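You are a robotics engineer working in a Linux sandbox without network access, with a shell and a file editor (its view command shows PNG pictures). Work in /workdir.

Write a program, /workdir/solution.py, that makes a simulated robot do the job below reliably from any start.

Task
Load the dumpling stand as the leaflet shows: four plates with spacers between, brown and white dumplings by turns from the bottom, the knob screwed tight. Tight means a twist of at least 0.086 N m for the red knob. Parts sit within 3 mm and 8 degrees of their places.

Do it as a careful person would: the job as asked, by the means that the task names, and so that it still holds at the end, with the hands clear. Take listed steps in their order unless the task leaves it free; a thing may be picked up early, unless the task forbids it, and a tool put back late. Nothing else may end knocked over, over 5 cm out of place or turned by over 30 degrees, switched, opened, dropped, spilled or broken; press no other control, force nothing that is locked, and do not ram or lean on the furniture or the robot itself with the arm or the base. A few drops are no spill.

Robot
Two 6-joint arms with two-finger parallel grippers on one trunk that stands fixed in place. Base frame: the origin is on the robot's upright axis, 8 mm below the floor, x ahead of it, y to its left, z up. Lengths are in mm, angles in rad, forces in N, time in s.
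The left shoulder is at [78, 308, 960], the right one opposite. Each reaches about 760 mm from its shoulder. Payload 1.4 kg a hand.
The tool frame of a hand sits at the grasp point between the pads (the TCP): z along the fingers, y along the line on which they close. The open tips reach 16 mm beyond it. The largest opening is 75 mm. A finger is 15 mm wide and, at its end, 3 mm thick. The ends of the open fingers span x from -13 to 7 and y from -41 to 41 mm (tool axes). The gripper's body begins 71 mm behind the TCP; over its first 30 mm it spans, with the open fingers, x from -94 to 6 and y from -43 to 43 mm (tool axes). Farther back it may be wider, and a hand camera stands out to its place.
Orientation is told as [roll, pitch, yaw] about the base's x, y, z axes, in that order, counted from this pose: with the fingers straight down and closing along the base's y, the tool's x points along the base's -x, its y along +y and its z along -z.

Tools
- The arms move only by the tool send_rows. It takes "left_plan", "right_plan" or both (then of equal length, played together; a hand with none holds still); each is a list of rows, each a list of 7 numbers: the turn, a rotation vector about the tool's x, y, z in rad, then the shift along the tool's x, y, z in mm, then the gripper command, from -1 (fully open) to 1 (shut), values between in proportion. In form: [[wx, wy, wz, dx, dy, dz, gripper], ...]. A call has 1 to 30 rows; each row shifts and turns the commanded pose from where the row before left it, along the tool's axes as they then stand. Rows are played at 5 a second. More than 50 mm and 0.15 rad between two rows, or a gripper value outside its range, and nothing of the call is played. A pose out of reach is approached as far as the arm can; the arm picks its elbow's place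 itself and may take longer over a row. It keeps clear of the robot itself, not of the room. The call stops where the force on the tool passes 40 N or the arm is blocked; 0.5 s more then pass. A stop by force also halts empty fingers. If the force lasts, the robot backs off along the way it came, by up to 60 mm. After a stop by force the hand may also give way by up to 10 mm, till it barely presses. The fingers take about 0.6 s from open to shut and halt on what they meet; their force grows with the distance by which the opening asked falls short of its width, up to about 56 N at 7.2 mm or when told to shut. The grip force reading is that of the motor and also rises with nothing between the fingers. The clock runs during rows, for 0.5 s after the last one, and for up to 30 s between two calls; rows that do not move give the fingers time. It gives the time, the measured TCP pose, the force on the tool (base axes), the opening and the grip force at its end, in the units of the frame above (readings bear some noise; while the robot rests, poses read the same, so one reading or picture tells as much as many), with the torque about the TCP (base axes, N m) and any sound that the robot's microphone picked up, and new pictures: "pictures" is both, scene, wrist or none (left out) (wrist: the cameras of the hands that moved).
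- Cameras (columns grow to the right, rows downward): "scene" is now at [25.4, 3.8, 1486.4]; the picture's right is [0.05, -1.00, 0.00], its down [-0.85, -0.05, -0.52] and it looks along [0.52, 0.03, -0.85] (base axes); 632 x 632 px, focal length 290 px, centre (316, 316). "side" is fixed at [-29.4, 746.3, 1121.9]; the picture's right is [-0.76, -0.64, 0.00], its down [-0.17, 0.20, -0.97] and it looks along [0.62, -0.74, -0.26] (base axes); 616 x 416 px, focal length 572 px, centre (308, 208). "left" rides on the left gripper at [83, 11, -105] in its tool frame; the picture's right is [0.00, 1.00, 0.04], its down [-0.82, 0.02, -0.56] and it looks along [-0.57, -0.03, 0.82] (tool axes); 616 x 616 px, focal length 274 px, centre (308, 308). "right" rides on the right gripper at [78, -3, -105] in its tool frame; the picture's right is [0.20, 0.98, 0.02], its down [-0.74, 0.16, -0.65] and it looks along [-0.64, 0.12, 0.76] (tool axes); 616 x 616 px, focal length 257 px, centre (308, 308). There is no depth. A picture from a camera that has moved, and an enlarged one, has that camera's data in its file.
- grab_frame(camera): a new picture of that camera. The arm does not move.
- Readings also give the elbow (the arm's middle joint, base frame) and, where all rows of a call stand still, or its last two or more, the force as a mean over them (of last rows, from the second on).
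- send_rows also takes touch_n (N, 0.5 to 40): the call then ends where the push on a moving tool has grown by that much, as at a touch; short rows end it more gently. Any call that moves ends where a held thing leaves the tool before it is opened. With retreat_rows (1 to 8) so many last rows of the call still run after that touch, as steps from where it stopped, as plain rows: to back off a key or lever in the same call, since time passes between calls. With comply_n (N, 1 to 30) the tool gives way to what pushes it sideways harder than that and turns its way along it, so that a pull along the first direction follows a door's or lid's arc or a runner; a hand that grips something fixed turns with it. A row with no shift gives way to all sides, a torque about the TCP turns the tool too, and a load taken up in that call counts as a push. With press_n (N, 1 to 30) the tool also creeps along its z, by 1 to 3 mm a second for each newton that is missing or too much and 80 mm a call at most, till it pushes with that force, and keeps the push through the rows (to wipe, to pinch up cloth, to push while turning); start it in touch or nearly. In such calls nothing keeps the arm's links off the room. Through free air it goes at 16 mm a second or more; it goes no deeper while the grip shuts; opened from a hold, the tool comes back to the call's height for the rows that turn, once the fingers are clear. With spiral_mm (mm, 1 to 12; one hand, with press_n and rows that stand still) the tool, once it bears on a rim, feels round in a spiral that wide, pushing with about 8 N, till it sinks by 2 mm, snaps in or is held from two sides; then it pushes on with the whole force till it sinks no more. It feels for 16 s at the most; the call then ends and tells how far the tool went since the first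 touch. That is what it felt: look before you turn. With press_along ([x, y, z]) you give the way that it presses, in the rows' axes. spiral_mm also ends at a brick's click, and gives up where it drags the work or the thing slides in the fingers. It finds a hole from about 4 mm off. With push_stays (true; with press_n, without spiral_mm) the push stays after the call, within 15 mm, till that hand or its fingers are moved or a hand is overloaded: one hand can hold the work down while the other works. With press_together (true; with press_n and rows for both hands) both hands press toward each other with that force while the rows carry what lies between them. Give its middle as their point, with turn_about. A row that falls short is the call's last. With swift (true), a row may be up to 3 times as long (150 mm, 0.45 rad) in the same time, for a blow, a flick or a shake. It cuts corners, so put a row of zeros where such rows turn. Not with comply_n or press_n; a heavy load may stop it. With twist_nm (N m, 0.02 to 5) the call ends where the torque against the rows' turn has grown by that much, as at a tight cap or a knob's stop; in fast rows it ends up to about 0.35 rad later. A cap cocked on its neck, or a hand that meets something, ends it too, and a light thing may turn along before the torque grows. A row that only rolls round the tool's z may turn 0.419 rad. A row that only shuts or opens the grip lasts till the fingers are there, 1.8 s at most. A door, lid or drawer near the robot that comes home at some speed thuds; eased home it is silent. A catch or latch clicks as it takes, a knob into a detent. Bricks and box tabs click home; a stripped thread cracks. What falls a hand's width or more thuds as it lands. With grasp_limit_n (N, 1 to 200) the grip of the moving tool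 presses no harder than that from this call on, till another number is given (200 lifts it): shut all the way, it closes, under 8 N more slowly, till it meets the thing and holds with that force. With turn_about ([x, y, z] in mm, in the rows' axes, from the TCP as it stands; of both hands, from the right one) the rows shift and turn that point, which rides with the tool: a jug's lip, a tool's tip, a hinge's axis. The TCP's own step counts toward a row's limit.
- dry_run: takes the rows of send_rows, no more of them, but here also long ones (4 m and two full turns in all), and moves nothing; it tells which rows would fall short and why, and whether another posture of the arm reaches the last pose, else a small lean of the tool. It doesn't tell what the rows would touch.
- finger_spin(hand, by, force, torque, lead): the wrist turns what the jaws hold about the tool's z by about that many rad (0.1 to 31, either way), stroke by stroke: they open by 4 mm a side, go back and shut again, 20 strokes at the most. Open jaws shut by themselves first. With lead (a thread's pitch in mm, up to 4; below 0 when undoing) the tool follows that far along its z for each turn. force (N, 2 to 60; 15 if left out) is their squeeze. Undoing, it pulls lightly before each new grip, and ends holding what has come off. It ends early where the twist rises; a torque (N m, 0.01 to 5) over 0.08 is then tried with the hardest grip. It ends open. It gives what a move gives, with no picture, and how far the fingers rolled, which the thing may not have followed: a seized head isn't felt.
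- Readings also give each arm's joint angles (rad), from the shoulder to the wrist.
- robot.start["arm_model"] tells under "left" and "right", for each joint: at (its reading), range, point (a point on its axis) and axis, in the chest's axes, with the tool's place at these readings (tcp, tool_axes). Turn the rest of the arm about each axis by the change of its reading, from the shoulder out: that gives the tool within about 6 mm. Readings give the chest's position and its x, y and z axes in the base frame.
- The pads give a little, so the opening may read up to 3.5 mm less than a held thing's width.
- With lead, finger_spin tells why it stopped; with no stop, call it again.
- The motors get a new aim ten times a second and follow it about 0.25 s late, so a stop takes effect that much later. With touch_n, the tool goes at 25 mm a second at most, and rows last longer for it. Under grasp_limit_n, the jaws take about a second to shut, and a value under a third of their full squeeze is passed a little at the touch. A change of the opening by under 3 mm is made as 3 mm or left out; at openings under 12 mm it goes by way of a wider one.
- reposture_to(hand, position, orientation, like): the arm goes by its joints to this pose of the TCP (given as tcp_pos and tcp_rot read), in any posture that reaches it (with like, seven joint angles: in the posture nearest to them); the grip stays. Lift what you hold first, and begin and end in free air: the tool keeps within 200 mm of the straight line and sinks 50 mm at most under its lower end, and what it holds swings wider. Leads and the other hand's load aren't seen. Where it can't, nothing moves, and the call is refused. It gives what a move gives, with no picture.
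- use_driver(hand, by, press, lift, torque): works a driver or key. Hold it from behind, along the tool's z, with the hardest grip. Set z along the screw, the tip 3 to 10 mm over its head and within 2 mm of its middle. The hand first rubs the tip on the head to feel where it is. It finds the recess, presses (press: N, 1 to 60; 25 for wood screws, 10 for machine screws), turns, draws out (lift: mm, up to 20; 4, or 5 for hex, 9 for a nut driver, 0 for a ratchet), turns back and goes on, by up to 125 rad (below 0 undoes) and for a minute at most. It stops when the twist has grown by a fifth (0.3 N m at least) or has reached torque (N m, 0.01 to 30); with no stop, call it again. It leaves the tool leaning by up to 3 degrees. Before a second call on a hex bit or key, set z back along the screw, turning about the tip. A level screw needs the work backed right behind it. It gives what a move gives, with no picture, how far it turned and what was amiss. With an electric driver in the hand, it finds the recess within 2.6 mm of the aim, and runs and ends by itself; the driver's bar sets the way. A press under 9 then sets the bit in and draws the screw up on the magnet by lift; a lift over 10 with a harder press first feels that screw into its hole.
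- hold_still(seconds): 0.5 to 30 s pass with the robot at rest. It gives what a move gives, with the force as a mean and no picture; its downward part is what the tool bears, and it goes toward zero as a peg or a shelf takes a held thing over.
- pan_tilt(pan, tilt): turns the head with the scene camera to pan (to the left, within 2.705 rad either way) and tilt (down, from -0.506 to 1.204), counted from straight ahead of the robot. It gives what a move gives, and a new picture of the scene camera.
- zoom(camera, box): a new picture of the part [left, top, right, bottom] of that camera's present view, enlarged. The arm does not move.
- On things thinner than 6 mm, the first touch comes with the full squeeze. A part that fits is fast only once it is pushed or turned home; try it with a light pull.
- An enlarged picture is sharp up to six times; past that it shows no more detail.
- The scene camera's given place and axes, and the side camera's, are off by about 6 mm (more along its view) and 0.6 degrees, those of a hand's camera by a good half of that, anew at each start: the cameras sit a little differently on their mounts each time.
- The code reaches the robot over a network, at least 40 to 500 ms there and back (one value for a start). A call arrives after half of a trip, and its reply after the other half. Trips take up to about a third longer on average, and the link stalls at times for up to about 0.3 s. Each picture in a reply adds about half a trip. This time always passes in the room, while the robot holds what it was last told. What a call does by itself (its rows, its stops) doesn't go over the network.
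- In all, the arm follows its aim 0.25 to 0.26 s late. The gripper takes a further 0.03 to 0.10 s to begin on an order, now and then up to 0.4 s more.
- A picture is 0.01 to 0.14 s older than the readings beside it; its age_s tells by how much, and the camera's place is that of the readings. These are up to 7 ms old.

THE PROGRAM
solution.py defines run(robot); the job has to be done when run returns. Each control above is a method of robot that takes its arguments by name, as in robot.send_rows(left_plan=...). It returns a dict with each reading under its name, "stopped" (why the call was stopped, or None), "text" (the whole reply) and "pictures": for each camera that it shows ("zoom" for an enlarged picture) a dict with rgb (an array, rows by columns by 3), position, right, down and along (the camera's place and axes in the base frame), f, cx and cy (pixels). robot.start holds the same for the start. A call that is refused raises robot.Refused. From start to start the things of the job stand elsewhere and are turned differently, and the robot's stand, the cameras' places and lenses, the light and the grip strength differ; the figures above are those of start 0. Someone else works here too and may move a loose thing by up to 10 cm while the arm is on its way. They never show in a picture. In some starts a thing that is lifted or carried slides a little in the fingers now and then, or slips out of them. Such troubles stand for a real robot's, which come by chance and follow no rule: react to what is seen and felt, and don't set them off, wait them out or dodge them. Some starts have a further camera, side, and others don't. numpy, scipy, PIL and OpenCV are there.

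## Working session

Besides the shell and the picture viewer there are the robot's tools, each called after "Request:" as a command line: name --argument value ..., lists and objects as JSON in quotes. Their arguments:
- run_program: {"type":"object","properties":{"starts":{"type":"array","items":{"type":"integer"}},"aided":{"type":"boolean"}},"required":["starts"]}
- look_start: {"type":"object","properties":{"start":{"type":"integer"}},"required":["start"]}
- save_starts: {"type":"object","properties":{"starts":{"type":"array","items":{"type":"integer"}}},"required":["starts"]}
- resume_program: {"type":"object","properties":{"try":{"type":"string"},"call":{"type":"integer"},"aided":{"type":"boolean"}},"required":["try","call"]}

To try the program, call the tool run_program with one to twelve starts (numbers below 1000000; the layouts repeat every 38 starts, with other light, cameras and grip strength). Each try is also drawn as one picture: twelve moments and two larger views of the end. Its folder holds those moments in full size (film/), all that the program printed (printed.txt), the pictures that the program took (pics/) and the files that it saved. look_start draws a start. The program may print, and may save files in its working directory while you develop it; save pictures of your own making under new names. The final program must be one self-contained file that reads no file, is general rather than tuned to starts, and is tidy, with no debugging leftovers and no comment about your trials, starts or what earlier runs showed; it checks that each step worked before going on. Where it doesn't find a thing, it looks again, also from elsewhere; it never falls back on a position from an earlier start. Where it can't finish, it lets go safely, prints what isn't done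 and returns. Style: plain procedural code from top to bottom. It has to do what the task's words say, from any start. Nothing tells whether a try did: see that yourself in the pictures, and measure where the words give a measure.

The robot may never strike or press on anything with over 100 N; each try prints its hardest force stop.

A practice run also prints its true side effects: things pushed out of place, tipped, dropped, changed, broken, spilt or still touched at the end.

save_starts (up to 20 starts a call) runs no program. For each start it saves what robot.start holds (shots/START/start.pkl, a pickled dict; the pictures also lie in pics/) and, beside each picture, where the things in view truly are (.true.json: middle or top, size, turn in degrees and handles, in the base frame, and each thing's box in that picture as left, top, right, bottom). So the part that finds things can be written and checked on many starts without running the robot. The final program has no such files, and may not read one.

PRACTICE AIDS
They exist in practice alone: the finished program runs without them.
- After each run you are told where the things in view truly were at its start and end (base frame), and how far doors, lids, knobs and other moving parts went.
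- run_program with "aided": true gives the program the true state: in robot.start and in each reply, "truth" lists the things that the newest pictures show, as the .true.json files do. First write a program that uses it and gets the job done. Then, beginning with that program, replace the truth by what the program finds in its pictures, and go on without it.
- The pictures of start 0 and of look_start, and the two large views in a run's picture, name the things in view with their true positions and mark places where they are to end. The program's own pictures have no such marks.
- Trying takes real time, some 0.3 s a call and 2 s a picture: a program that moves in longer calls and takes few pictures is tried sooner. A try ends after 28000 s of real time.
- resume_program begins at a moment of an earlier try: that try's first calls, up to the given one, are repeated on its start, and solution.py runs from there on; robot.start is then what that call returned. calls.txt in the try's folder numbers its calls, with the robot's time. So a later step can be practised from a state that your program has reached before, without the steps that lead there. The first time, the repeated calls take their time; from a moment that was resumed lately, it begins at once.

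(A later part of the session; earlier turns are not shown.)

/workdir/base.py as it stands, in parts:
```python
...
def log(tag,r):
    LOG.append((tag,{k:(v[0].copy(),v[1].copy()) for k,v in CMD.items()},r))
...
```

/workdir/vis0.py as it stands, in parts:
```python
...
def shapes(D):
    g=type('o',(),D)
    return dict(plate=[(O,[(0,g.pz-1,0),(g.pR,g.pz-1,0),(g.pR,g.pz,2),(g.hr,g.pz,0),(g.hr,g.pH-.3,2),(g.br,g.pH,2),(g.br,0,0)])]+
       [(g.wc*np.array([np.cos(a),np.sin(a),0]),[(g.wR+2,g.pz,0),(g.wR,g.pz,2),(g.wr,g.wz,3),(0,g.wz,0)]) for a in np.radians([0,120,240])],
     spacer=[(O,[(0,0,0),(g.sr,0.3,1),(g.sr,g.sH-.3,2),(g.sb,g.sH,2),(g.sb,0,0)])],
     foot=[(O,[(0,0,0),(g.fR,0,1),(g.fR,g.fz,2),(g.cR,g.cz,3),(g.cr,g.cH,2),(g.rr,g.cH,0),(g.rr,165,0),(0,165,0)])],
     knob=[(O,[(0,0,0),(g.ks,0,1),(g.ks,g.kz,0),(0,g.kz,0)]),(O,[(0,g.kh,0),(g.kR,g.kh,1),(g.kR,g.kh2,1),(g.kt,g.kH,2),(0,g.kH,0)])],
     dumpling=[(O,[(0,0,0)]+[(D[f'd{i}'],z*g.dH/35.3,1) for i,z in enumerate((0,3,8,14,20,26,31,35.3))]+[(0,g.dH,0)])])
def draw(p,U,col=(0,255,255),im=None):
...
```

View /workdir/pics/m.png

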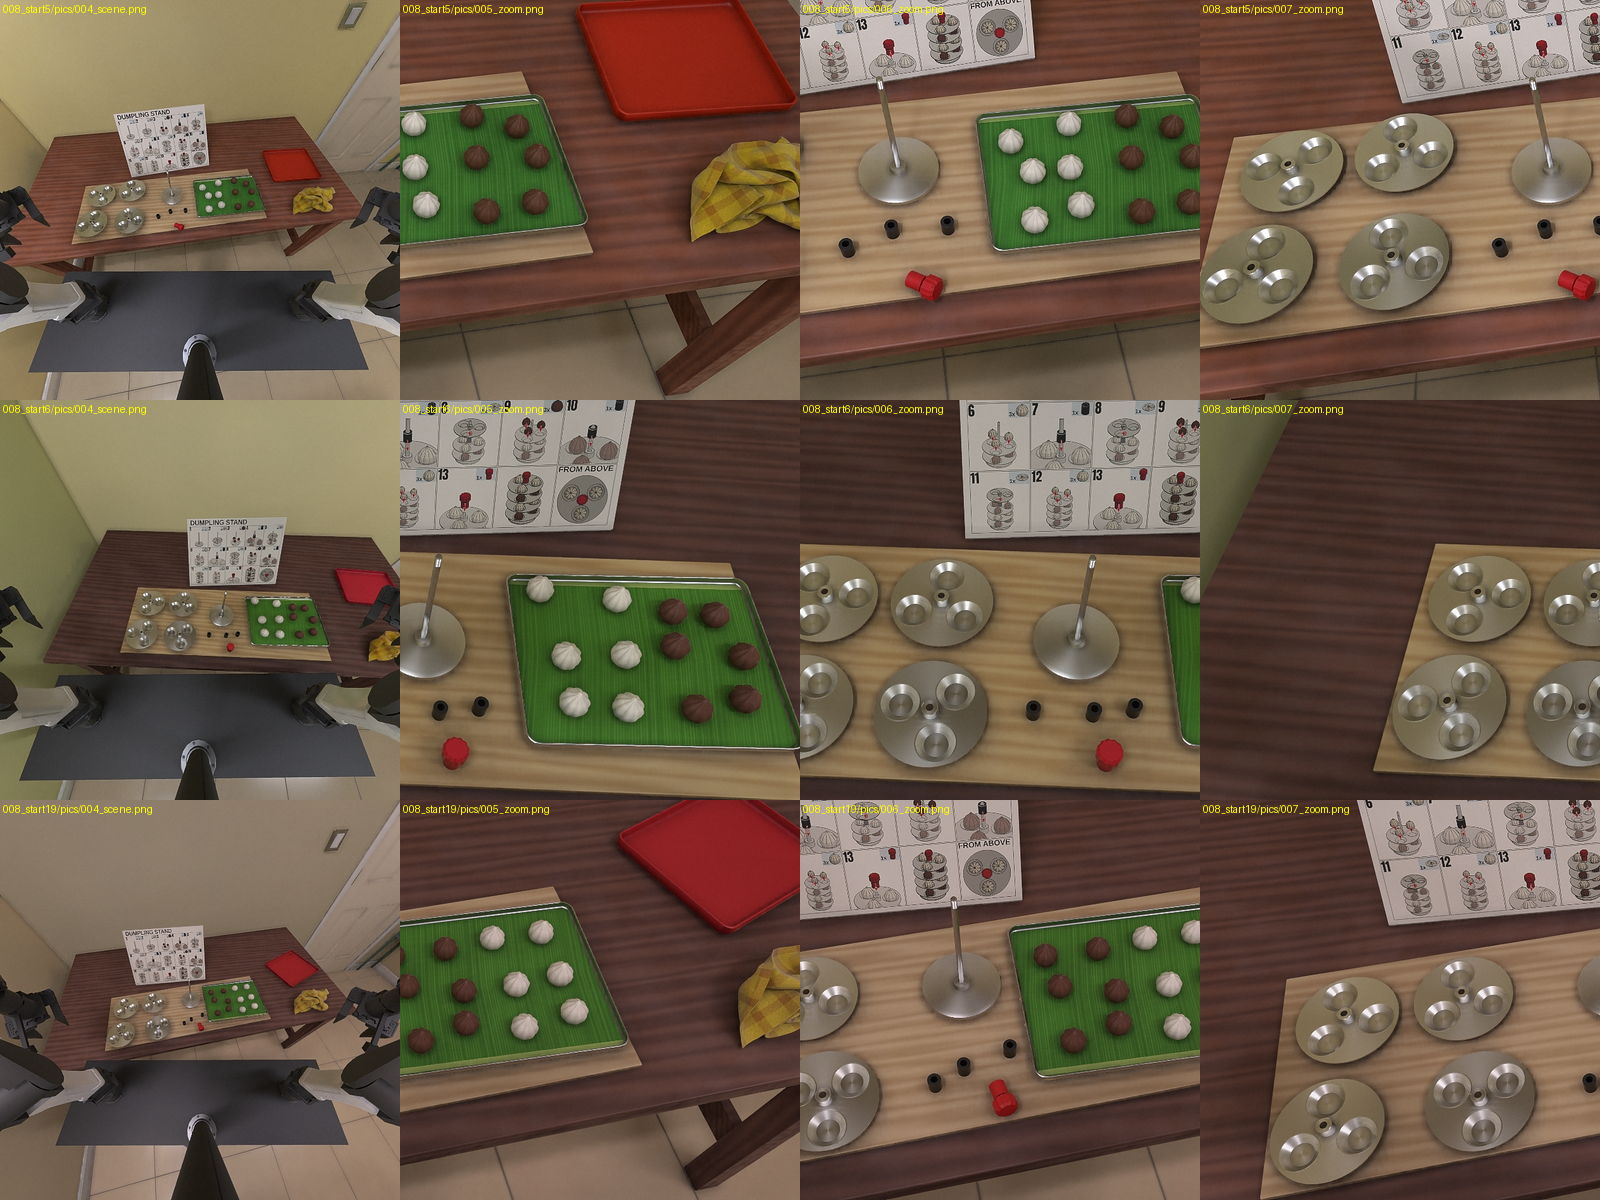

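```bash
mkdir -p /workdir/src && cd /workdir && cat > src/1_geometry.py <<'E'
"""Loads the dumpling stand: plate, three dumplings and spacer, tier by tier, then screws the knob on.

Cameras, arms and parts are nodes of one model with a common covariance. Every picture refines it by
fitting the parts' outlines, which also calibrates the arms. Lengths are in mm, angles in rad.
"""
import itertools

import cv2
import numpy as np
from scipy.spatial import ConvexHull
from scipy.spatial.transform import Rotation

DEG = np.pi / 180
SIDE = {'left': 1, 'right': -1}
OTHER = {'left': 'right', 'right': 'left'}
RNG = np.random.default_rng(0)
norm = np.linalg.norm
inv = np.linalg.inv


# ---------------------------------------------------------------- poses and kinematics

JOINT_AXES = (2, 1, 1, 1, 2, 0)
LINKS = ((20, 0, 0), (0, 0, 264), (245, 0, 60), (74, 0, 0), (0, 0, 0), (166.3, 0, -44))
DOWN = np.diag([-1., 1, -1, 1])


def motion(v):
    """The pose given by a shift and a rotation vector."""
    T = np.eye(4)
    T[:3, :3] = cv2.Rodrigues(np.array(v[3:6], float))[0]
    T[:3, 3] = v[:3]
    return T


def vector(T):
    return np.r_[T[:3, 3], cv2.Rodrigues(T[:3, :3].copy())[0].ravel()]


def shift(x, y, z):
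    return np.array([[1, 0, 0, x], [0, 1, 0, y], [0, 0, 1, z], [0, 0, 0, 1.]])


def turn(axis, angle):
    T = np.eye(4)
    i, j = (axis + 1) % 3, (axis + 2) % 3
    T[i, i] = T[j, j] = np.cos(angle)
    T[j, i] = np.sin(angle)
    T[i, j] = -T[j, i]
    return T


def apply(T, points):
    return np.asarray(points) @ T[:3, :3].T + T[:3, 3]


def adjoint(T):
    x, y, z = T[:3, 3]
    A = np.zeros((6, 6))
    A[:3, :3] = A[3:, 3:] = T[:3, :3]
    A[:3, 3:] = np.array([[0, -z, y], [z, 0, -x], [-y, x, 0]]) @ T[:3, :3]
    return A


def wrap(angle, period=2 * np.pi):
    return (angle + period / 2) % period - period / 2


def bearing(v):
    return np.arctan2(v[1], v[0])


def lean_of(T):
    return np.arccos(np.clip(T[2, 2], -1, 1))


def raised(T, height):
    return shift(0, 0, height) @ T


def attitude(heading, tilt):
    """A hand whose fingers close level and are tilted from straight down toward the heading."""
    return turn(2, heading) @ turn(1, -tilt) @ DOWN


def between(A, B, step, angle=0.12):
    """Poses along the straight way from A to B, without A."""
    v = vector(inv(A) @ B)
    n = int(max(norm(v[:3]) / step, norm(v[3:]) / angle)) + 1
    return [A @ motion(v * k / n) for k in range(1, n + 1)]


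def arm_base(side):
    return shift(60, 300 * SIDE[side], 960)


def chain(q):
    """The frames of the six joints and of the tool, in the arm's base."""
    T = np.eye(4)
    frames = []
    for axis, angle, link in zip(JOINT_AXES, q - [0, 0, np.pi / 2, 0, 0, 0], LINKS):
        frames.append(T @ turn(axis, angle))
        T = frames[-1] @ shift(*link)
    return frames + [T @ turn(1, np.pi / 2)]


def jacobian(frames):
    back = inv(frames[6])
    return np.array([adjoint(back @ F)[:, 3 + axis] for F, axis in zip(frames, JOINT_AXES)]).T


def solve(T):
    """The joint angles for a tool pose in the arm's base, and their margin to the limits."""
    wrist = apply(T, [-44, 0, -166.3])
    swing = bearing(wrist)
    R = turn(2, -swing) @ T
    yaw = np.arcsin(np.clip(R[1, 2], -1, 1))
    pitch = np.arctan2(-R[0, 2], -R[2, 2]) + np.pi / 2
    rest = turn(2, -yaw) @ turn(1, -pitch) @ R
    roll = np.arctan2(rest[2, 1], rest[1, 1])
    out, up = norm(wrist[:2]) - 20 - 74 * np.cos(pitch), wrist[2] + 74 * np.sin(pitch)
    upper, fore, span = 264, np.hypot(245, 60), np.hypot(out, up)
    bend = np.arccos(np.clip((span ** 2 - upper ** 2 - fore ** 2) / (2 * upper * fore), -1, 1))
    shoulder = np.arctan2(out, up) - np.arctan2(fore * np.sin(bend), upper + fore * np.cos(bend))
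    elbow = bend + np.arctan2(60, 245)
    nod = pitch + np.pi / 2 - shoulder - elbow
    margin = min(1.536 - abs(nod), 1.536 - abs(yaw), 2.06 - abs(roll), (upper + fore - span) / 120,
                 3.0 - elbow, shoulder + 1.4, 1.7 - abs(swing))
    return np.array([swing, shoulder, elbow, nod, yaw, roll]), margin


def gravity_torques(frames):
    torques = np.zeros(6)
    origins = np.array([F[:3, 3] for F in frames[:6]])
    axes = np.array([F[:3, axis] for F, axis in zip(frames, JOINT_AXES)])
    for joint, mass, centre in ((1, 1.3, (0, 0, 132)), (2, .95, (122, 0, 30)), (3, .83, (70, 0, 30)),
                                (5, .6, (81, 0, 0))):
        lever = apply(frames[joint], centre) - origins
        torques[:joint + 1] += (9.81e-3 * mass * (lever[:, 0] * axes[:, 1] - lever[:, 1] * axes[:, 0]))[:joint + 1]
    return torques


# ---------------------------------------------------------------- shapes at full size

ROD_TOP, COLLAR_TOP, WELL_RING, WELL_FLOOR, TRAY_FLOOR = 195, 15.6, 40, 2.8, 4
HEIGHT = {'stand': ROD_TOP, 'plate': 24, 'spacer': 22, 'knob': 42.2, 'dumpling': 36.6}
RADIUS = {'stand': 56.5, 'plate': 69, 'spacer': 9, 'knob': 15.5, 'dumpling': 18}
MIDDLE = {'stand': 6, 'plate': 11, 'spacer': 11, 'knob': 23, 'dumpling': 14}
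ROUGHNESS = {'stand': .15, 'plate': .2, 'spacer': .15, 'knob': .45, 'dumpling': .55}
WELLS = [turn(2, k * 120 * DEG) @ shift(WELL_RING, 0, 0) for k in range(3)]

# Turned profiles as (radius, height, mark). A ring marked 1 shows as a silhouette, 2 as a ridge, 3 as a groove.
BUN = [(0, 0, 0), (13, 0, 1), (16.1, 3.1, 1), (17.8, 8.3, 1), (18, 14.5, 1), (15.5, 20.7, 1), (10.5, 27, 1),
       (4.4, 32.1, 1), (1.4, 36.6, 1), (0, 36.6, 0)]
PROFILES = {
    'stand': [((0, 0, 0), [(0, 0, 0), (56.5, 0, 1), (56.5, 6.3, 2), (13, 8.5, 3), (11.1, 15.6, 2), (4, 15.6, 0),
                           (4, 191, 1), (2, 195, 1), (0, 195, 0)])],
    'plate': [((0, 0, 0), [(0, 10, 0), (69, 10, 0), (69, 11, 2), (9, 11, 0), (9, 23.7, 2), (4.6, 24, 2),
                           (4.6, 23.9, 0)])]
    + [(well[:3, 3], [(26, 11, 0), (24, 11, 2), (15, WELL_FLOOR, 3), (0, WELL_FLOOR, 0)]) for well in WELLS],
    'spacer': [((0, 0, 0), [(0, 0, 0), (9, .3, 1), (9, 21.7, 2), (4.6, 22, 2), (4.6, 21.9, 0)])],
    'knob': [((0, 0, 0), [(0, 0, 0), (11, 0, 1), (11, 23, 0), (15.5, 26, 1), (15.5, 38.7, 1), (12.2, 42.2, 1),
                          (0, 42.2, 0)])],
    'dumpling': [((0, 0, 0), BUN)],
}


def rings(profile):
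    """Points on circles round the z axis."""
    return np.array([(r * np.cos(a), r * np.sin(a), z) for r, z, *_ in profile
                     for a in np.linspace(0, 2 * np.pi, int(8 + r / 2), endpoint=False)])


def solid(points):
    """A convex body: its corners, its face planes and a ball round it."""
    points = np.array(points, float)
    hull = ConvexHull(points)
    centre = (points.min(0) + points.max(0)) / 2
    return {'corners': points[hull.vertices], 'planes': np.unique(hull.equations.round(3), axis=0),
            'centre': centre, 'reach': norm(points - centre, axis=1).max()}


def box(xs, ys, zs):
    return solid(list(itertools.product(xs, ys, zs)))


def cylinder(r, low, high):
    return solid(rings([(r, low), (r, high)]))


SOLIDS = {
    'stand': [cylinder(56.5, 0, 6.3), cylinder(11.5, 0, COLLAR_TOP), cylinder(4, 0, 193)],
    'plate': [cylinder(69, 9.5, 11), cylinder(9, 0, 24)]
    + [solid(apply(well, rings([(16, 2), (24, 10)]))) for well in WELLS],
    'spacer': [cylinder(9, 0, 22)],
    'knob': [cylinder(11, 0, 26), solid(rings([(11, 23), (15.5, 26), (15.5, 38.7), (12.2, 42.2)]))],
    'dumpling': [solid(rings([(13, 0), (18, 7), (17.5, 17), (1, 36.6)]))],
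}
SKINS = {
    'stand': rings([(56.5, 6.3), (35, 7), (12, COLLAR_TOP)] + [(4, z) for z in range(27, ROD_TOP + 1, 8)]),
    'plate': np.vstack([rings([(69, 11), (9, 18), (9, 24)])] + [apply(well, rings([(24, 11)])) for well in WELLS]),
    'spacer': rings([(9, 8), (9, 15), (9, 22)]),
    'knob': rings([(11, 0), (11, 12), (15.5, 26), (15.5, 38.7), (12, 42.2)]),
    'dumpling': rings(BUN[1:-1]),
}

# The hand in the tool frame. A finger is given as (x, z, thickness).
FINGER = [(7, 16, 3), (-5, 16, 3), (7, -10, 8), (7, -30, 16), (7, -50, 27), (7, -71, 27), (-45, -28, 16),
          (-94, -71, 27)]
HAND = [box((-94, 6), (-45, 45), (-71, -90)), box((-75, -13), (-31, 31), (-90, -200)),
        box((-20, 80), (-12, 12), (-110, -130))]
E
cat > src/2_model.py <<'E'


# ---------------------------------------------------------------- the model of arms, cameras and parts

UNKNOWNS = 215
MODEL = {'used': 1, 'scale': .96, 'cov': np.zeros((UNKNOWNS, UNKNOWNS))}
NODES, PARTS, ARMS, CAMERAS = [], [], {}, {}

# An arm's unknowns: joint offsets, sag under gravity, gear play, and a rest that changes with the posture.
ARM_MEAN = np.r_[np.zeros(6), .0008, .0005, .007, .007, .0035, 0, np.zeros(6)]
ARM_REST = np.array([.002, .001, .001, .002, .003, .003])
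ARM_SIGMA = np.r_[.012, .012, .006, .01, .05, .05, .001, .001, .004, .004, .0015, .003, ARM_REST]


def new_node(size=6, **fields):
    node = dict(fields, at=slice(MODEL['used'], MODEL['used'] + size))
    MODEL['used'] += size
    NODES.append(node)
    return node


def loosen(node, sigma):
    MODEL['cov'][node['at'], node['at']] += np.diag(np.square(sigma))


def attach(node, parent, pose, sigma):
    """Puts a node on a parent, with an uncertainty of its own."""
    node.update(on=parent, pose=pose)
    MODEL['cov'][node['at']] = 0
    MODEL['cov'][:, node['at']] = 0
    loosen(node, sigma)
    return node


def error_basis(arm, q):
    torques = gravity_torques(chain(q))
    one = np.eye(6)
    return np.c_[one, np.diag(torques)[:, 1:5], one[0] * arm['play'], one[4] * np.tanh(torques[4] / .05), one]


def where(node):
    """A node's true pose in the base frame."""
    return np.eye(4) if node is None else where(node['on']) @ node['pose']


def sensitivity(node):
    """How a node moves, in its own axes, with each unknown."""
    if node is None:
        return np.zeros((6, UNKNOWNS))
    J = adjoint(inv(node['pose'])) @ sensitivity(node['on'])
    J[:, node['at']] = jacobian(node['frames']) @ node['basis'] if 'errors' in node else np.eye(6)
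    return J


def pose_arm(arm):
    arm['frames'] = chain(arm['q'] + arm['basis'] @ arm['errors'])
    arm['pose'] = arm['frames'][6]


def absorb(G, prior, information, step):
    """Takes in a fit: G maps the unknowns to its variables, which moved by step from their prior."""
    gain = MODEL['cov'] @ G.T
    change = gain @ np.linalg.solve(prior, step)
    cov = MODEL['cov'] - gain @ np.linalg.solve(np.eye(len(G)) + information @ prior, information) @ gain.T
    MODEL['cov'] = (cov + cov.T) / 2
    MODEL['scale'] += change[0]
    for node in NODES:
        if 'errors' in node:
            node['errors'] += change[node['at']]
            pose_arm(node)
        else:
            node['pose'] = node['pose'] @ motion(change[node['at']])


def read_tool(reply, side):
    T = shift(*reply[side + '_tcp_pos'])
    T[:3, :3] = Rotation.from_euler('xyz', reply[side + '_tcp_rot']).as_matrix()
    return T @ DOWN


def read_camera(picture):
    T = shift(*picture['position'])
    T[:3, :3] = Rotation.from_matrix(np.c_[picture['right'], picture['down'], picture['along']]).as_matrix()
    return T


def read_joints(reply, side):
    """The joint angles, sharpened by the finer reading of the tool's place."""
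    j, s = reply[side + '_joint angles'], SIDE[side]
    q = np.array([-s * j[0], j[1], j[3], j[4], s * (j[5] - np.pi / 2), -s * j[6]])
    frames = chain(q)
    weight = np.repeat([.01, 1], 3)
    J = weight[:, None] * jacobian(frames)
    miss = weight * vector(inv(arm_base(side) @ frames[6]) @ read_tool(reply, side))
    return q + np.linalg.solve(np.eye(6) + J.T @ J, J.T @ miss)


def take_readings(reply):
    for side, arm in ARMS.items():
        q = read_joints(reply, side)
        play = np.clip(arm['play'] - (q[0] - arm['q'][0]) / .0035, -1, 1)
        keep = np.exp(-norm(q - arm['q']) / .8 - np.eye(6)[0] * abs(play - arm['play']) / 15)
        rest = slice(arm['at'].stop - 6, arm['at'].stop)
        MODEL['cov'][rest] *= keep[:, None]
        MODEL['cov'][:, rest] *= keep
        MODEL['cov'][rest, rest] += np.diag((1 - keep ** 2) * ARM_REST ** 2)
        arm['errors'][-6:] *= keep
        arm.update(q=q, play=play, gap=reply[side + '_finger_gap'])
        arm['basis'] = error_basis(arm, q)
        pose_arm(arm)
    return reply


def build_model(reply):
    MODEL['cov'][0, 0] = .04 ** 2
    MODEL['board'] = attach(new_node(), None, shift(0, 0, 746), [0, 0, 15, 0, 0, 0])
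    for side in SIDE:
        base = attach(new_node(), None, arm_base(side), [6, 6, 6, .012, .015, 0])
        q = read_joints(reply, side)
        arm = new_node(len(ARM_MEAN), side=side, errors=ARM_MEAN.copy(), q=q, play=0, grip=-1,
                       aim=read_tool(reply, side))
        ARMS[side] = attach(arm, base, np.eye(4), ARM_SIGMA)
        mount = inv(read_tool(reply, side)) @ read_camera(reply['pictures'][side])
        CAMERAS[side] = attach(new_node(), arm, mount, np.repeat([2.5, .004], 3))
    CAMERAS['scene'] = attach(new_node(), None, read_camera(reply['pictures']['scene']), np.zeros(6))
    for kind, colour, count in (('plate', 'steel', 4), ('stand', 'steel', 1), ('dumpling', 'brown', 6),
                                ('dumpling', 'white', 6), ('knob', 'red', 1), ('spacer', 'black', 3)):
        for _ in range(count):
            PARTS.append(new_node(kind=kind, colour=colour, state='missing', on=None, pose=np.eye(4)))
    MODEL['stand'] = parts(kind='stand')[0]
    take_readings(reply)


def parts(**wanted):
    return [part for part in PARTS if all(part[key] == value for key, value in wanted.items())]


def known_parts():
    return [part for part in PARTS if part['state'] != 'missing']


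def sized(T):
    """A part's pose, made to take points of the full-size shape."""
    return T @ np.diag([MODEL['scale']] * 3 + [1])


def hand_solids(side, gap):
    fingers = [solid([(x, sign * (gap / 2 + y), z) for x, z, thick in FINGER for y in (0, thick)])
               for sign in (1, -1)]
    camera = solid(apply(CAMERAS[side]['pose'], list(itertools.product((-12, 12), (-12, 12), (-26, -1)))))
    return fingers + HAND + [camera]
E
cat > src/3_vision.py <<'E'


# ---------------------------------------------------------------- seeing

def outline(kind, eye, step):
    """Points and tangents of the edges that a full-size part shows to an eye given in its frame."""
    points, tangents = [], []
    for centre, profile in PROFILES[kind]:
        e = eye - centre
        away, facing = norm(e[:2]), bearing(e)
        slopes = np.diff(np.array(profile)[:, :2], axis=0)
        for i, (r, z, mark) in enumerate(profile[:-1]):
            if mark and (mark < 3 or e[2] > .3 * away):
                a = np.linspace(0, 2 * np.pi, int(np.clip(2 * np.pi * r / step, 16, 120)), endpoint=False)
                below, above = (dz * (away * np.cos(a) - r) > dr * (e[2] - z) for dr, dz in slopes[i - 1:i + 1])
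                a = facing + a[(below ^ above, below | above, below & above)[mark - 1]]
                points.append(centre + np.c_[r * np.cos(a), r * np.sin(a), z + 0 * a])
                tangents.append(np.c_[-np.sin(a), np.cos(a), 0 * a])
            dr, dz = slopes[i]
            if dz > .5 and abs(r + dr * (e[2] - z) / dz) < away:
                n = max(1, int(np.hypot(dr, dz) / step))
                t = (np.arange(n) + .5) / n
                for a in facing + np.array([1, -1]) * np.arccos((r + dr * (e[2] - z) / dz) / away):
                    points.append(centre + np.c_[(r + t * dr) * np.cos(a), (r + t * dr) * np.sin(a), z + t * dz])
                    tangents.append(np.tile([dr * np.cos(a), dr * np.sin(a), dz], (n, 1)) / np.hypot(dr, dz))
    points, tangents = np.vstack(points), np.vstack(tangents)
    own = {'plate': SOLIDS['plate'][1:2], 'knob': SOLIDS['knob'], 'stand': SOLIDS['stand'][1:]}.get(kind, [])
    free = ~hidden(eye, points, [(np.eye(4), body) for body in own], -1)
    return points[free], tangents[free]


def hidden(eye, points, bodies, margin):
    """Which of the points are hidden from the eye by the bodies, each given with its inverse pose."""
    result = np.zeros(len(points), bool)
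    for back, body in bodies:
        start = apply(back, eye)
        rays = apply(back, points) - start
        nearest = np.clip(rays @ (body['centre'] - start) / (rays ** 2).sum(1), 0, 1)
        near = norm(start + nearest[:, None] * rays - body['centre'], axis=1) < body['reach'] + margin
        if near.any():
            rate = rays[near] @ body['planes'][:, :3].T + 1e-9
            t = (margin - body['planes'] @ np.r_[start, 1]) / rate
            result[near] |= np.where(rate < 0, t, 0).max(1) < np.where(rate > 0, t, 1).min(1)
    return result


def project(picture, points):
    return [picture['cx'], picture['cy']] + picture['f'] * points[..., :2] / np.maximum(points[..., 2:], 1)


def sample(image, pixels):
    return cv2.remap(image, np.clip(pixels - .5, -9, 2000).astype(np.float32), None, cv2.INTER_LINEAR)


def normals(picture, T, points, tangents):
    pixels = project(picture, apply(T, points))
    along = project(picture, apply(T, points + .01 * tangents)) - pixels
    return pixels, along[:, ::-1] * [-1, 1] / (norm(along, axis=1, keepdims=True) + 1e-12)


def edge_score(picture, pixels, across, blur):
    """How well each column of pixels lies on edges that run the right way."""
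    if blur not in picture:
        gx, gy = (cv2.Sobel(picture['smooth'], cv2.CV_32F, i, 1 - i) / 8 for i in (1, 0))
        xx, xy, yy = (gx * gx).sum(2), (gx * gy).sum(2), (gy * gy).sum(2)
        picture[blur] = cv2.GaussianBlur(np.dstack([xx - yy, 2 * xy]) / (xx + yy + 40)[..., None], (0, 0), blur)
    way = np.c_[across[:, 0] ** 2 - across[:, 1] ** 2, 2 * across.prod(1)]
    return np.einsum('nkc,nc->k', sample(picture[blur], pixels), way) / len(way)


def nearest_edges(picture, pixels, across, reach):
    """The distance across the outline to the picture's edge at each pixel, and that edge's strength."""
    k = np.arange(-np.ceil(reach) - 1, np.ceil(reach) + 1.01, .5)
    line = pixels[:, None] + k[:, None] * across[:, None]
    along = (across[:, ::-1] * [1, -1])[:, None]
    colours = sum(sample(picture['smooth'], line + side * along) for side in (-1.5, 0, 1.5)) / 3
    g = norm(colours[:, 2:] - colours[:, :-2], axis=2)
    k = k[2:-2]
    peaks = (g[:, 1:-1] >= g[:, :-2]) & (g[:, 1:-1] > g[:, 2:])
    j = (peaks * np.sqrt(g[:, 1:-1]) * np.exp(-.5 * (k / reach) ** 2)).argmax(1)
    before, peak, after = (g[np.arange(len(j)), j + i] for i in range(3))
    return k[j] + .25 * (before - after) / np.minimum(before - 2 * peak + after, -1e-6), peak * peaks.any(1)


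def blockers(picture, part):
    bodies = [(inv(sized(where(other))), body) for other in known_parts() if other is not part
              for body in SOLIDS[other['kind']]]
    return bodies + picture['arms']


def fit(picture, part):
    """Fits a part's outline. True if it is there, False if not, None if the picture can't tell."""
    camera, kind, scale = picture['camera'], part['kind'], MODEL['scale']
    T = inv(where(camera)) @ where(part)
    size = picture['rgb'].shape[1::-1]
    pixel = norm(apply(T, [0, 0, HEIGHT[kind] / 2])) / picture['f']
    points, tangents = outline(kind, inv(T)[:3, 3] / scale, np.clip(2 * pixel, 1, 3))
    ahead = apply(sized(T), points)
    pixels = project(picture, ahead)
    seen = (pixels > 6).all(1) & (pixels < np.subtract(size, 6)).all(1) & (ahead[:, 2] > 30)
    if seen.sum() > 12:
        seen[seen] = ~hidden(where(camera)[:3, 3], apply(where(camera), ahead[seen]), blockers(picture, part), 1)
    if seen.sum() <= 12 or seen.mean() < .12 or RADIUS[kind] < 5 * pixel:
        return None
    points, tangents = points[seen], tangents[seen]

    # The variables: the part's pose against the camera, the common scale, and a swelling of this outline alone.
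    G = np.vstack([sensitivity(part) - adjoint(inv(T)) @ sensitivity(camera), np.eye(1, UNKNOWNS),
                   np.zeros(UNKNOWNS)])
    noise = np.hypot(ROUGHNESS[kind], .3 * pixel)
    own = np.r_[[.6 * noise] * 3, [.5 * noise / max(RADIUS[kind], HEIGHT[kind])] * 3, 1e-4,
                .003 + .7 * noise / RADIUS[kind]]
    prior = G @ MODEL['cov'] @ G.T + np.diag(own ** 2)
    swell = points - [0, 0, MIDDLE[kind]]
    flow = np.dstack([np.tile(axis, (len(points), 1)) for axis in np.eye(3)]
                     + [np.cross(axis, scale * points) for axis in np.eye(3)] + [points, swell])

    def predict(step):
        moved = T @ motion(step)
        shape = (scale + step[6]) * points + step[7] * swell
        pixels, across = normals(picture, moved, shape, tangents)
        v, dv = apply(moved, shape)[..., None], moved[:3, :3] @ flow
        slope = picture['f'] * (dv[:, :2] - v[:, :2] * dv[:, 2:] / v[:, 2:]) / v[:, 2:]
        return pixels, across, slope, np.einsum('nc,nck->nk', across, slope)

    step = np.zeros(8)
    pixels, across, slope, A = predict(step)
    spread = np.sqrt(((A @ prior) * A).sum(1).mean())
    root, best, width = np.linalg.cholesky(prior), np.zeros(8), 1.7
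    while width * spread > 1.5:
        draws = best + width * np.vstack([np.zeros(8), RNG.normal(size=(500, 8))])
        few = slice(None, None, len(points) // 120 + 1)
        moved = pixels[few, None] + (slope[few] @ root @ (draws - best).T).transpose(0, 2, 1)
        score = edge_score(picture, moved, across[few], 3 if width * spread > 6 else 1.5)
        best = draws[(score - .003 * (draws ** 2).sum(1)).argmax()]
        step, width = root @ best, width / 3
        pixels, across, slope, A = predict(step)
    sigma = noise / pixel
    for reach in np.array([4, 3, 2.5, 2, 1.5]) + 1.5 * sigma:
        offsets, strength = nearest_edges(picture, pixels, across, reach)
        offsets = np.clip(offsets, -2 * reach, 2 * reach)
        target, miss = offsets + A @ step, offsets
        for _ in range(3):
            weight = (strength > 4) / (1 + (3 * miss / reach) ** 2) ** 2 / sigma ** 2
            weight *= min(.5, np.sqrt(3 / len(points)))
            information = A.T @ (A * weight[:, None])
            step = np.linalg.solve(inv(prior) + information, A.T @ (weight * target))
            miss = target - A @ step
        pixels, across, slope, A = predict(step)
    quality = np.mean((abs(miss) < .5 + 1.2 * sigma) & (strength > 6))
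    surprise = step @ np.linalg.solve(prior, step)
    trace('fit', picture, part, pixels, quality, surprise, seen.mean(), spread, step)
    if quality < .55 or surprise > 30:
        return False if seen.mean() > .6 else None
    absorb(G, prior, information, step)
    return True


def prepare(name, picture):
    arms = [(inv(where(arm)), body) for side, arm in ARMS.items()
            for body in hand_solids(side, arm['gap'])[:3 if side == name else None]]
    return dict(picture, camera=CAMERAS[name], arms=arms,
                smooth=cv2.GaussianBlur(picture['rgb'].astype(np.float32), (0, 0), .8))


def orient(picture):
    """Finds roughly how a camera on an arm that is not yet calibrated is turned."""
    camera = picture['camera']
    rays, across = [], []
    for part in known_parts():
        T = sized(inv(where(camera)) @ where(part))
        points, tangents = outline(part['kind'], inv(T)[:3, 3], 8)
        rays.append(apply(T, points)[::2])
        across.append(normals(picture, T, points, tangents)[1][::2])
    rays, across = np.vstack(rays), np.vstack(across)
    free = ~hidden(where(camera)[:3, 3], apply(where(camera), rays), picture['arms'], 3)
    best = np.zeros(3)
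    for blur, step, n in ((3, .014, 11), (1.5, .005, 3)):
        turns = best + step * np.array(list(itertools.product(range(-n, n + 1), repeat=3)))
        scores = [edge_score(picture, project(picture, (rays[free] @ Rotation.from_rotvec(some).as_matrix())
                                              .transpose(1, 0, 2)), across[free], blur)
                  for some in np.array_split(turns, 20)]
        best = turns[np.concatenate(scores).argmax()]
    G = sensitivity(camera)[3:]
    absorb(G, G @ MODEL['cov'] @ G.T, np.eye(3) / .015 ** 2, best)


def study(picture):
    """Fits all known parts in a picture, the large and near ones first, and notes what was seen."""
    G = sensitivity(picture['camera'])[3:]
    if np.trace(G @ MODEL['cov'] @ G.T) > .045 ** 2:
        orient(picture)
    eye = where(picture['camera'])[:3, 3]
    for part in sorted(known_parts(), key=lambda p: norm(where(p)[:3, 3] - eye) / RADIUS[p['kind']]):
        part['seen'] = fit(picture, part)


def colour_mask(picture, colour):
    r, g, b = np.moveaxis(picture['smooth'] + 5, 2, 0)
    light = np.percentile(g, 90)
    return {'red': (r > 2 * g) & (r > 1.8 * b),
            'black': (np.maximum(r, g) < .45 * light) & (r < 1.35 * g) & (g < 1.3 * r),
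            'brown': (r > 1.15 * g) & (r < 2.2 * g) & (g < .7 * light),
            'white': (g > .6 * light) & (b > .6 * r) & (g < 1.2 * r),
            'green': (g > 1.2 * r) & (g > 1.4 * b)}[colour].astype(np.float32)


def on_board(picture, pixels, height):
    """Where the rays through the pixels pass that height over the board, in the board's frame."""
    T = inv(where(MODEL['board'])) @ where(picture['camera'])
    rays = np.c_[(pixels - [picture['cx'], picture['cy']]) / picture['f'], np.ones(len(pixels))] @ T[:3, :3].T
    return T[:3, 3] + rays * (height - T[2, 3]) / rays[:, 2:]


def resting_poses(kind):
    """The ways in which a full-size part can lie, with its middle over the origin."""
    if kind == 'plate':
        return [turn(2, a * DEG) for a in range(0, 120, 8)]
    if kind == 'stand':
        return [np.eye(4)]
    floor, height, tip = {'knob': (0, 14.8, 80), 'spacer': (0, 9, 90), 'dumpling': (TRAY_FLOOR, 20, 125)}[kind]
    return [shift(0, 0, floor)] + [shift(0, 0, height) @ turn(2, a * DEG) @ turn(1, tip * DEG)
                                   @ shift(0, 0, -MIDDLE[kind]) for a in range(0, 360, 20)]


def pose_scores(picture, spots, T, points, tangents, blur):
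    view = inv(where(picture['camera'])) @ where(MODEL['board'])
    across = normals(picture, view @ shift(*spots.mean(0)) @ T, points, tangents)[1]
    rays = apply(view @ T, points)[:, None]
    return np.concatenate([edge_score(picture, project(picture, rays + some @ view[:3, :3].T), across, blur)
                           for some in np.array_split(spots, len(spots) // 4000 + 1)])


def candidates(picture, kind, colour):
    """Places in a picture where such a part may lie: (score, pose on the board, picture)."""
    eye = (inv(where(MODEL['board'])) @ where(picture['camera']))[:3, 3]
    rows, columns = np.mgrid[:picture['rgb'].shape[0]:2, :picture['rgb'].shape[1]:2]
    spots = on_board(picture, np.c_[columns.ravel(), rows.ravel()] + .5, MIDDLE[kind]) * [1, 1, 0]
    sizes = [1]
    if colour == 'steel':
        sizes = [.94, .98, 1.02, 1.06]
        rim = rings([(RADIUS[kind], MIDDLE[kind])])
        likely = np.max([pose_scores(picture, spots, sized(np.eye(4)), size * rim, np.cross([0, 0, .02], rim), 1.5)
                         for size in sizes], axis=0).reshape(rows.shape) > .22
    else:
        mask = colour_mask(picture, colour)
        width = RADIUS[kind] * picture['f'] / norm(spots[len(spots) // 2] - eye)
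        inner, outer = (cv2.GaussianBlur(mask, (0, 0), k * width)[::2, ::2] for k in (.5, 2))
        likely = (inner > .6) & (inner - outer > .15)
    count, labels = cv2.connectedComponents(cv2.dilate(likely.astype(np.uint8), np.ones((3, 3))))
    found = []
    for label in range(1, count):
        near = spots[labels.ravel() == label]
        tries = []
        for rest, size in itertools.product(resting_poses(kind), sizes):
            points, tangents = outline(kind, apply(inv(rest), eye - near.mean(0)), 2 + RADIUS[kind] / 10)
            scores = pose_scores(picture, near, sized(rest), size * points, tangents, 1.5)
            tries.append((scores.max() - .03 * lean_of(rest), shift(*near[scores.argmax()]) @ rest, picture))
            if len(tries) >= len(sizes) and max(t[0] for t in tries) < .12:
                break
        found.append(max(tries, key=lambda t: t[0]))
    return found


def middle(part):
    return apply(sized(where(part)), [0, 0, MIDDLE[part['kind']]])


def find_missing(pictures):
    for kind, colour in dict.fromkeys((part['kind'], part['colour']) for part in parts(state='missing')):
        found = [entry for picture in pictures for entry in candidates(picture, kind, colour)]
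        for score, pose, picture in sorted(found, key=lambda entry: -entry[0]):
            wanted = parts(kind=kind, colour=colour, state='missing')
            trace('candidate', kind, colour, score, pose, len(wanted))
            if not wanted or score < .2:
                break
            part = wanted[0]
            rest = np.r_[3, 3, 2 if kind == 'dumpling' else .2, [.08 if kind == 'dumpling' else .003] * 2, .15]
            attach(part, MODEL['board'], pose, np.abs(adjoint(inv(pose) * [1, 1, 1, 0])) @ rest)
            if all(norm(middle(part) - middle(other)) > .8 * (RADIUS[kind] + RADIUS[other['kind']])
                   for other in known_parts()) and fit(picture, part):
                part.update(state='loose', seen=True)
E
cat > dev.py <<'E'
import numpy as np, pickle, cv2, time, sys
np.set_printoptions(precision=2,suppress=True,linewidth=200)
import glob
for f in sorted(glob.glob('/workdir/src/[1-8]_*.py')): exec(compile(open(f).read(),f,'exec'))
TR=[]
def trace(*a): TR.append(a)
def overlay(pic):
    im=pic['rgb'].copy()
    for t in TR:
        if t[0]=='fit' and t[1] is pic:
            ok=t[4]>=.55 and t[5]<=30
            for u in t[3]: cv2.circle(im,tuple(int(v) for v in np.clip((u-.5)*16,-1e5,1e5)),10,(0,255,255) if ok else (255,0,255),-1,cv2.LINE_AA,4)
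    return im
def grid(ims,cols,sz,fn='pics/m.png'):
    ims=[cv2.resize(i,(sz,sz),interpolation=cv2.INTER_AREA) for i in ims]
    while len(ims)%cols: ims.append(ims[0]*0)
    cv2.imwrite(fn,np.vstack([np.hstack(ims[i:i+cols]) for i in range(0,len(ims),cols)])[...,::-1])
NAMES={'stand foot':('stand','steel'),'steamer plate':('plate','steel'),'brown dumpling':('dumpling','brown'),'white dumpling':('dumpling','white'),'black spacer':('spacer','black')}
def compare(truth):
    E=[]
    for t in truth:
        k,c=NAMES[t['name']]
        d=[apply(sized(where(p)),[0,0,HEIGHT[k]/2])-t['centre'] for p in parts(kind=k,colour=c) if p['state']!='missing']
        E.append(min(d,key=norm) if d else np.full(3,999))
    return np.array(E)
E
cat > t3.py <<'E'
from dev import *
st=sys.argv[1]; v=len(sys.argv)>2
L=pickle.load(open(f'runs/008_start{st}/log.pkl','rb')); t0=time.time()
build_model(L[0][2]); pics=[];ims=[]
for tag,c,r in L[1:]:
    if 'left_tcp_pos' in r: take_readings(r)
    if tag=='scene': attach(CAMERAS['scene'],None,read_camera(r['pictures']['scene']),[5,5,8,.01,.01,.01])
    if tag=='zoom':
        pics.append(prepare('scene',r['pictures']['zoom']))
        if len(pics)==3:
            find_missing(pics); ims+=[overlay(p) for p in pics]
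            E=compare(L[0][2]['truth']); m={}
            for t in TR:
                if t[0]=='candidate' and t[5]: m[t[1][:2]+t[2][0]]=round(float(t[3]),2)
            print(st,'missing',[p['colour'] for p in parts(state='missing')],'err',abs(E-E.mean(0)).max().round(1),'lean',[(p['colour'],round(lean_of(where(p))/DEG)) for p in known_parts() if lean_of(where(p))>.2],m,'rej',sum(t[0]=='fit' and t[4]<.55 for t in TR),round(time.time()-t0,1))
    if tag in SIDE:
        p=prepare(tag,r['pictures'][tag]); n=len(TR); t0=time.time(); study(p); ims.append(overlay(p))
        if v: print(tag,round(time.time()-t0,1),' '.join(f"{t[2]['kind'][:2]}:{t[4]:.2f}/{t[5]:.0f}" for t in TR[n:]))
E=compare(L[0][2]['truth']); F=[t for t in TR if t[0]=='fit']
print('   final',E.mean(0),E.std(0),'scale',round(MODEL['scale'],3),round(L[0][2]['truth'][0]['size'][2]/195,3),'fits',len(F),'bad',sum(t[4]<.55 for t in F),'surpr',sum(t[5]>30 for t in F),np.median([t[5] for t in F]).round(1))
if v: grid(ims,4,500)
E
python3 t3.py 5 v
```

```text
5 missing [] err 7.5 lean [('red', 80)] {'pls': 0.33, 'sts': 0.43, 'dub': 0.42, 'duw': 0.69, 'knr': 0.53, 'spb': 0.54} rej 0 8.9
left 0.6 pl:0.72/4 pl:0.66/2 pl:0.79/1 pl:0.67/1 st:0.69/3 kn:0.96/3 du:0.85/1 du:0.82/1 du:1.00/2 du:0.94/1 du:0.84/1 du:0.98/1 du:1.00/4 du:1.00/2 sp:0.84/5 du:0.65/1 du:0.80/2 sp:0.83/5 du:0.67/1 du:0.65/1 sp:0.81/4
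left 0.2 pl:0.75/3 st:0.74/2 kn:0.94/4 du:0.71/1 du:0.80/2 du:0.86/2 du:0.82/1 du:0.86/1 du:0.92/3 du:0.79/1 sp:0.88/5 du:0.74/2 du:0.67/1 du:0.66/1 du:0.74/1 du:0.67/0 sp:0.77/4 sp:0.74/3
left 0.1 pl:0.73/3 pl:0.59/1 pl:0.76/1 st:0.68/2 pl:0.59/1 kn:0.81/2 du:0.80/2 sp:0.90/1 sp:0.94/1 sp:0.88/1
left 0.1 pl:0.82/1 pl:0.79/1 pl:0.67/0 st:0.58/6 kn:1.00/1 du:0.65/5 sp:0.81/4 du:0.86/2 sp:0.88/4 du:0.79/1
right 0.5 st:0.81/3 pl:0.63/2 pl:0.79/6 pl:0.63/3 du:1.00/5 du:0.92/1 du:0.94/1 du:1.00/0 du:0.69/0 du:0.90/1 du:1.00/1 kn:0.90/0 du:0.93/0 sp:0.95/4 sp:0.85/2 sp:0.84/1
right 0.1 st:0.80/4 pl:0.71/4 pl:0.63/4 pl:0.70/2 pl:0.59/5 du:0.82/1 kn:0.92/4 sp:0.97/4 sp:0.91/1 sp:0.86/1
right 0.1 st:0.78/5 pl:0.76/6 pl:0.65/1 du:0.98/0 du:1.00/0 du:0.73/1 du:1.00/0 kn:0.88/1 du:0.95/1 du:0.81/1 du:0.91/0 du:0.90/1 du:0.89/0 du:0.97/0 du:0.97/0 sp:0.97/1 sp:0.96/0 sp:0.95/0
right 0.1 st:0.72/1 pl:0.52/4 pl:0.64/6 du:0.94/3 pl:0.61/0 pl:0.66/1 du:0.96/1 du:0.97/0 du:1.00/0 du:0.90/1 du:0.94/0 kn:0.84/1 sp:0.88/1 sp:0.85/1 sp:0.92/0
   final [-2.09  6.29 -3.69] [3.15 3.08 0.79] scale 0.94 0.933 fits 139 bad 1 surpr 0 1.1
```

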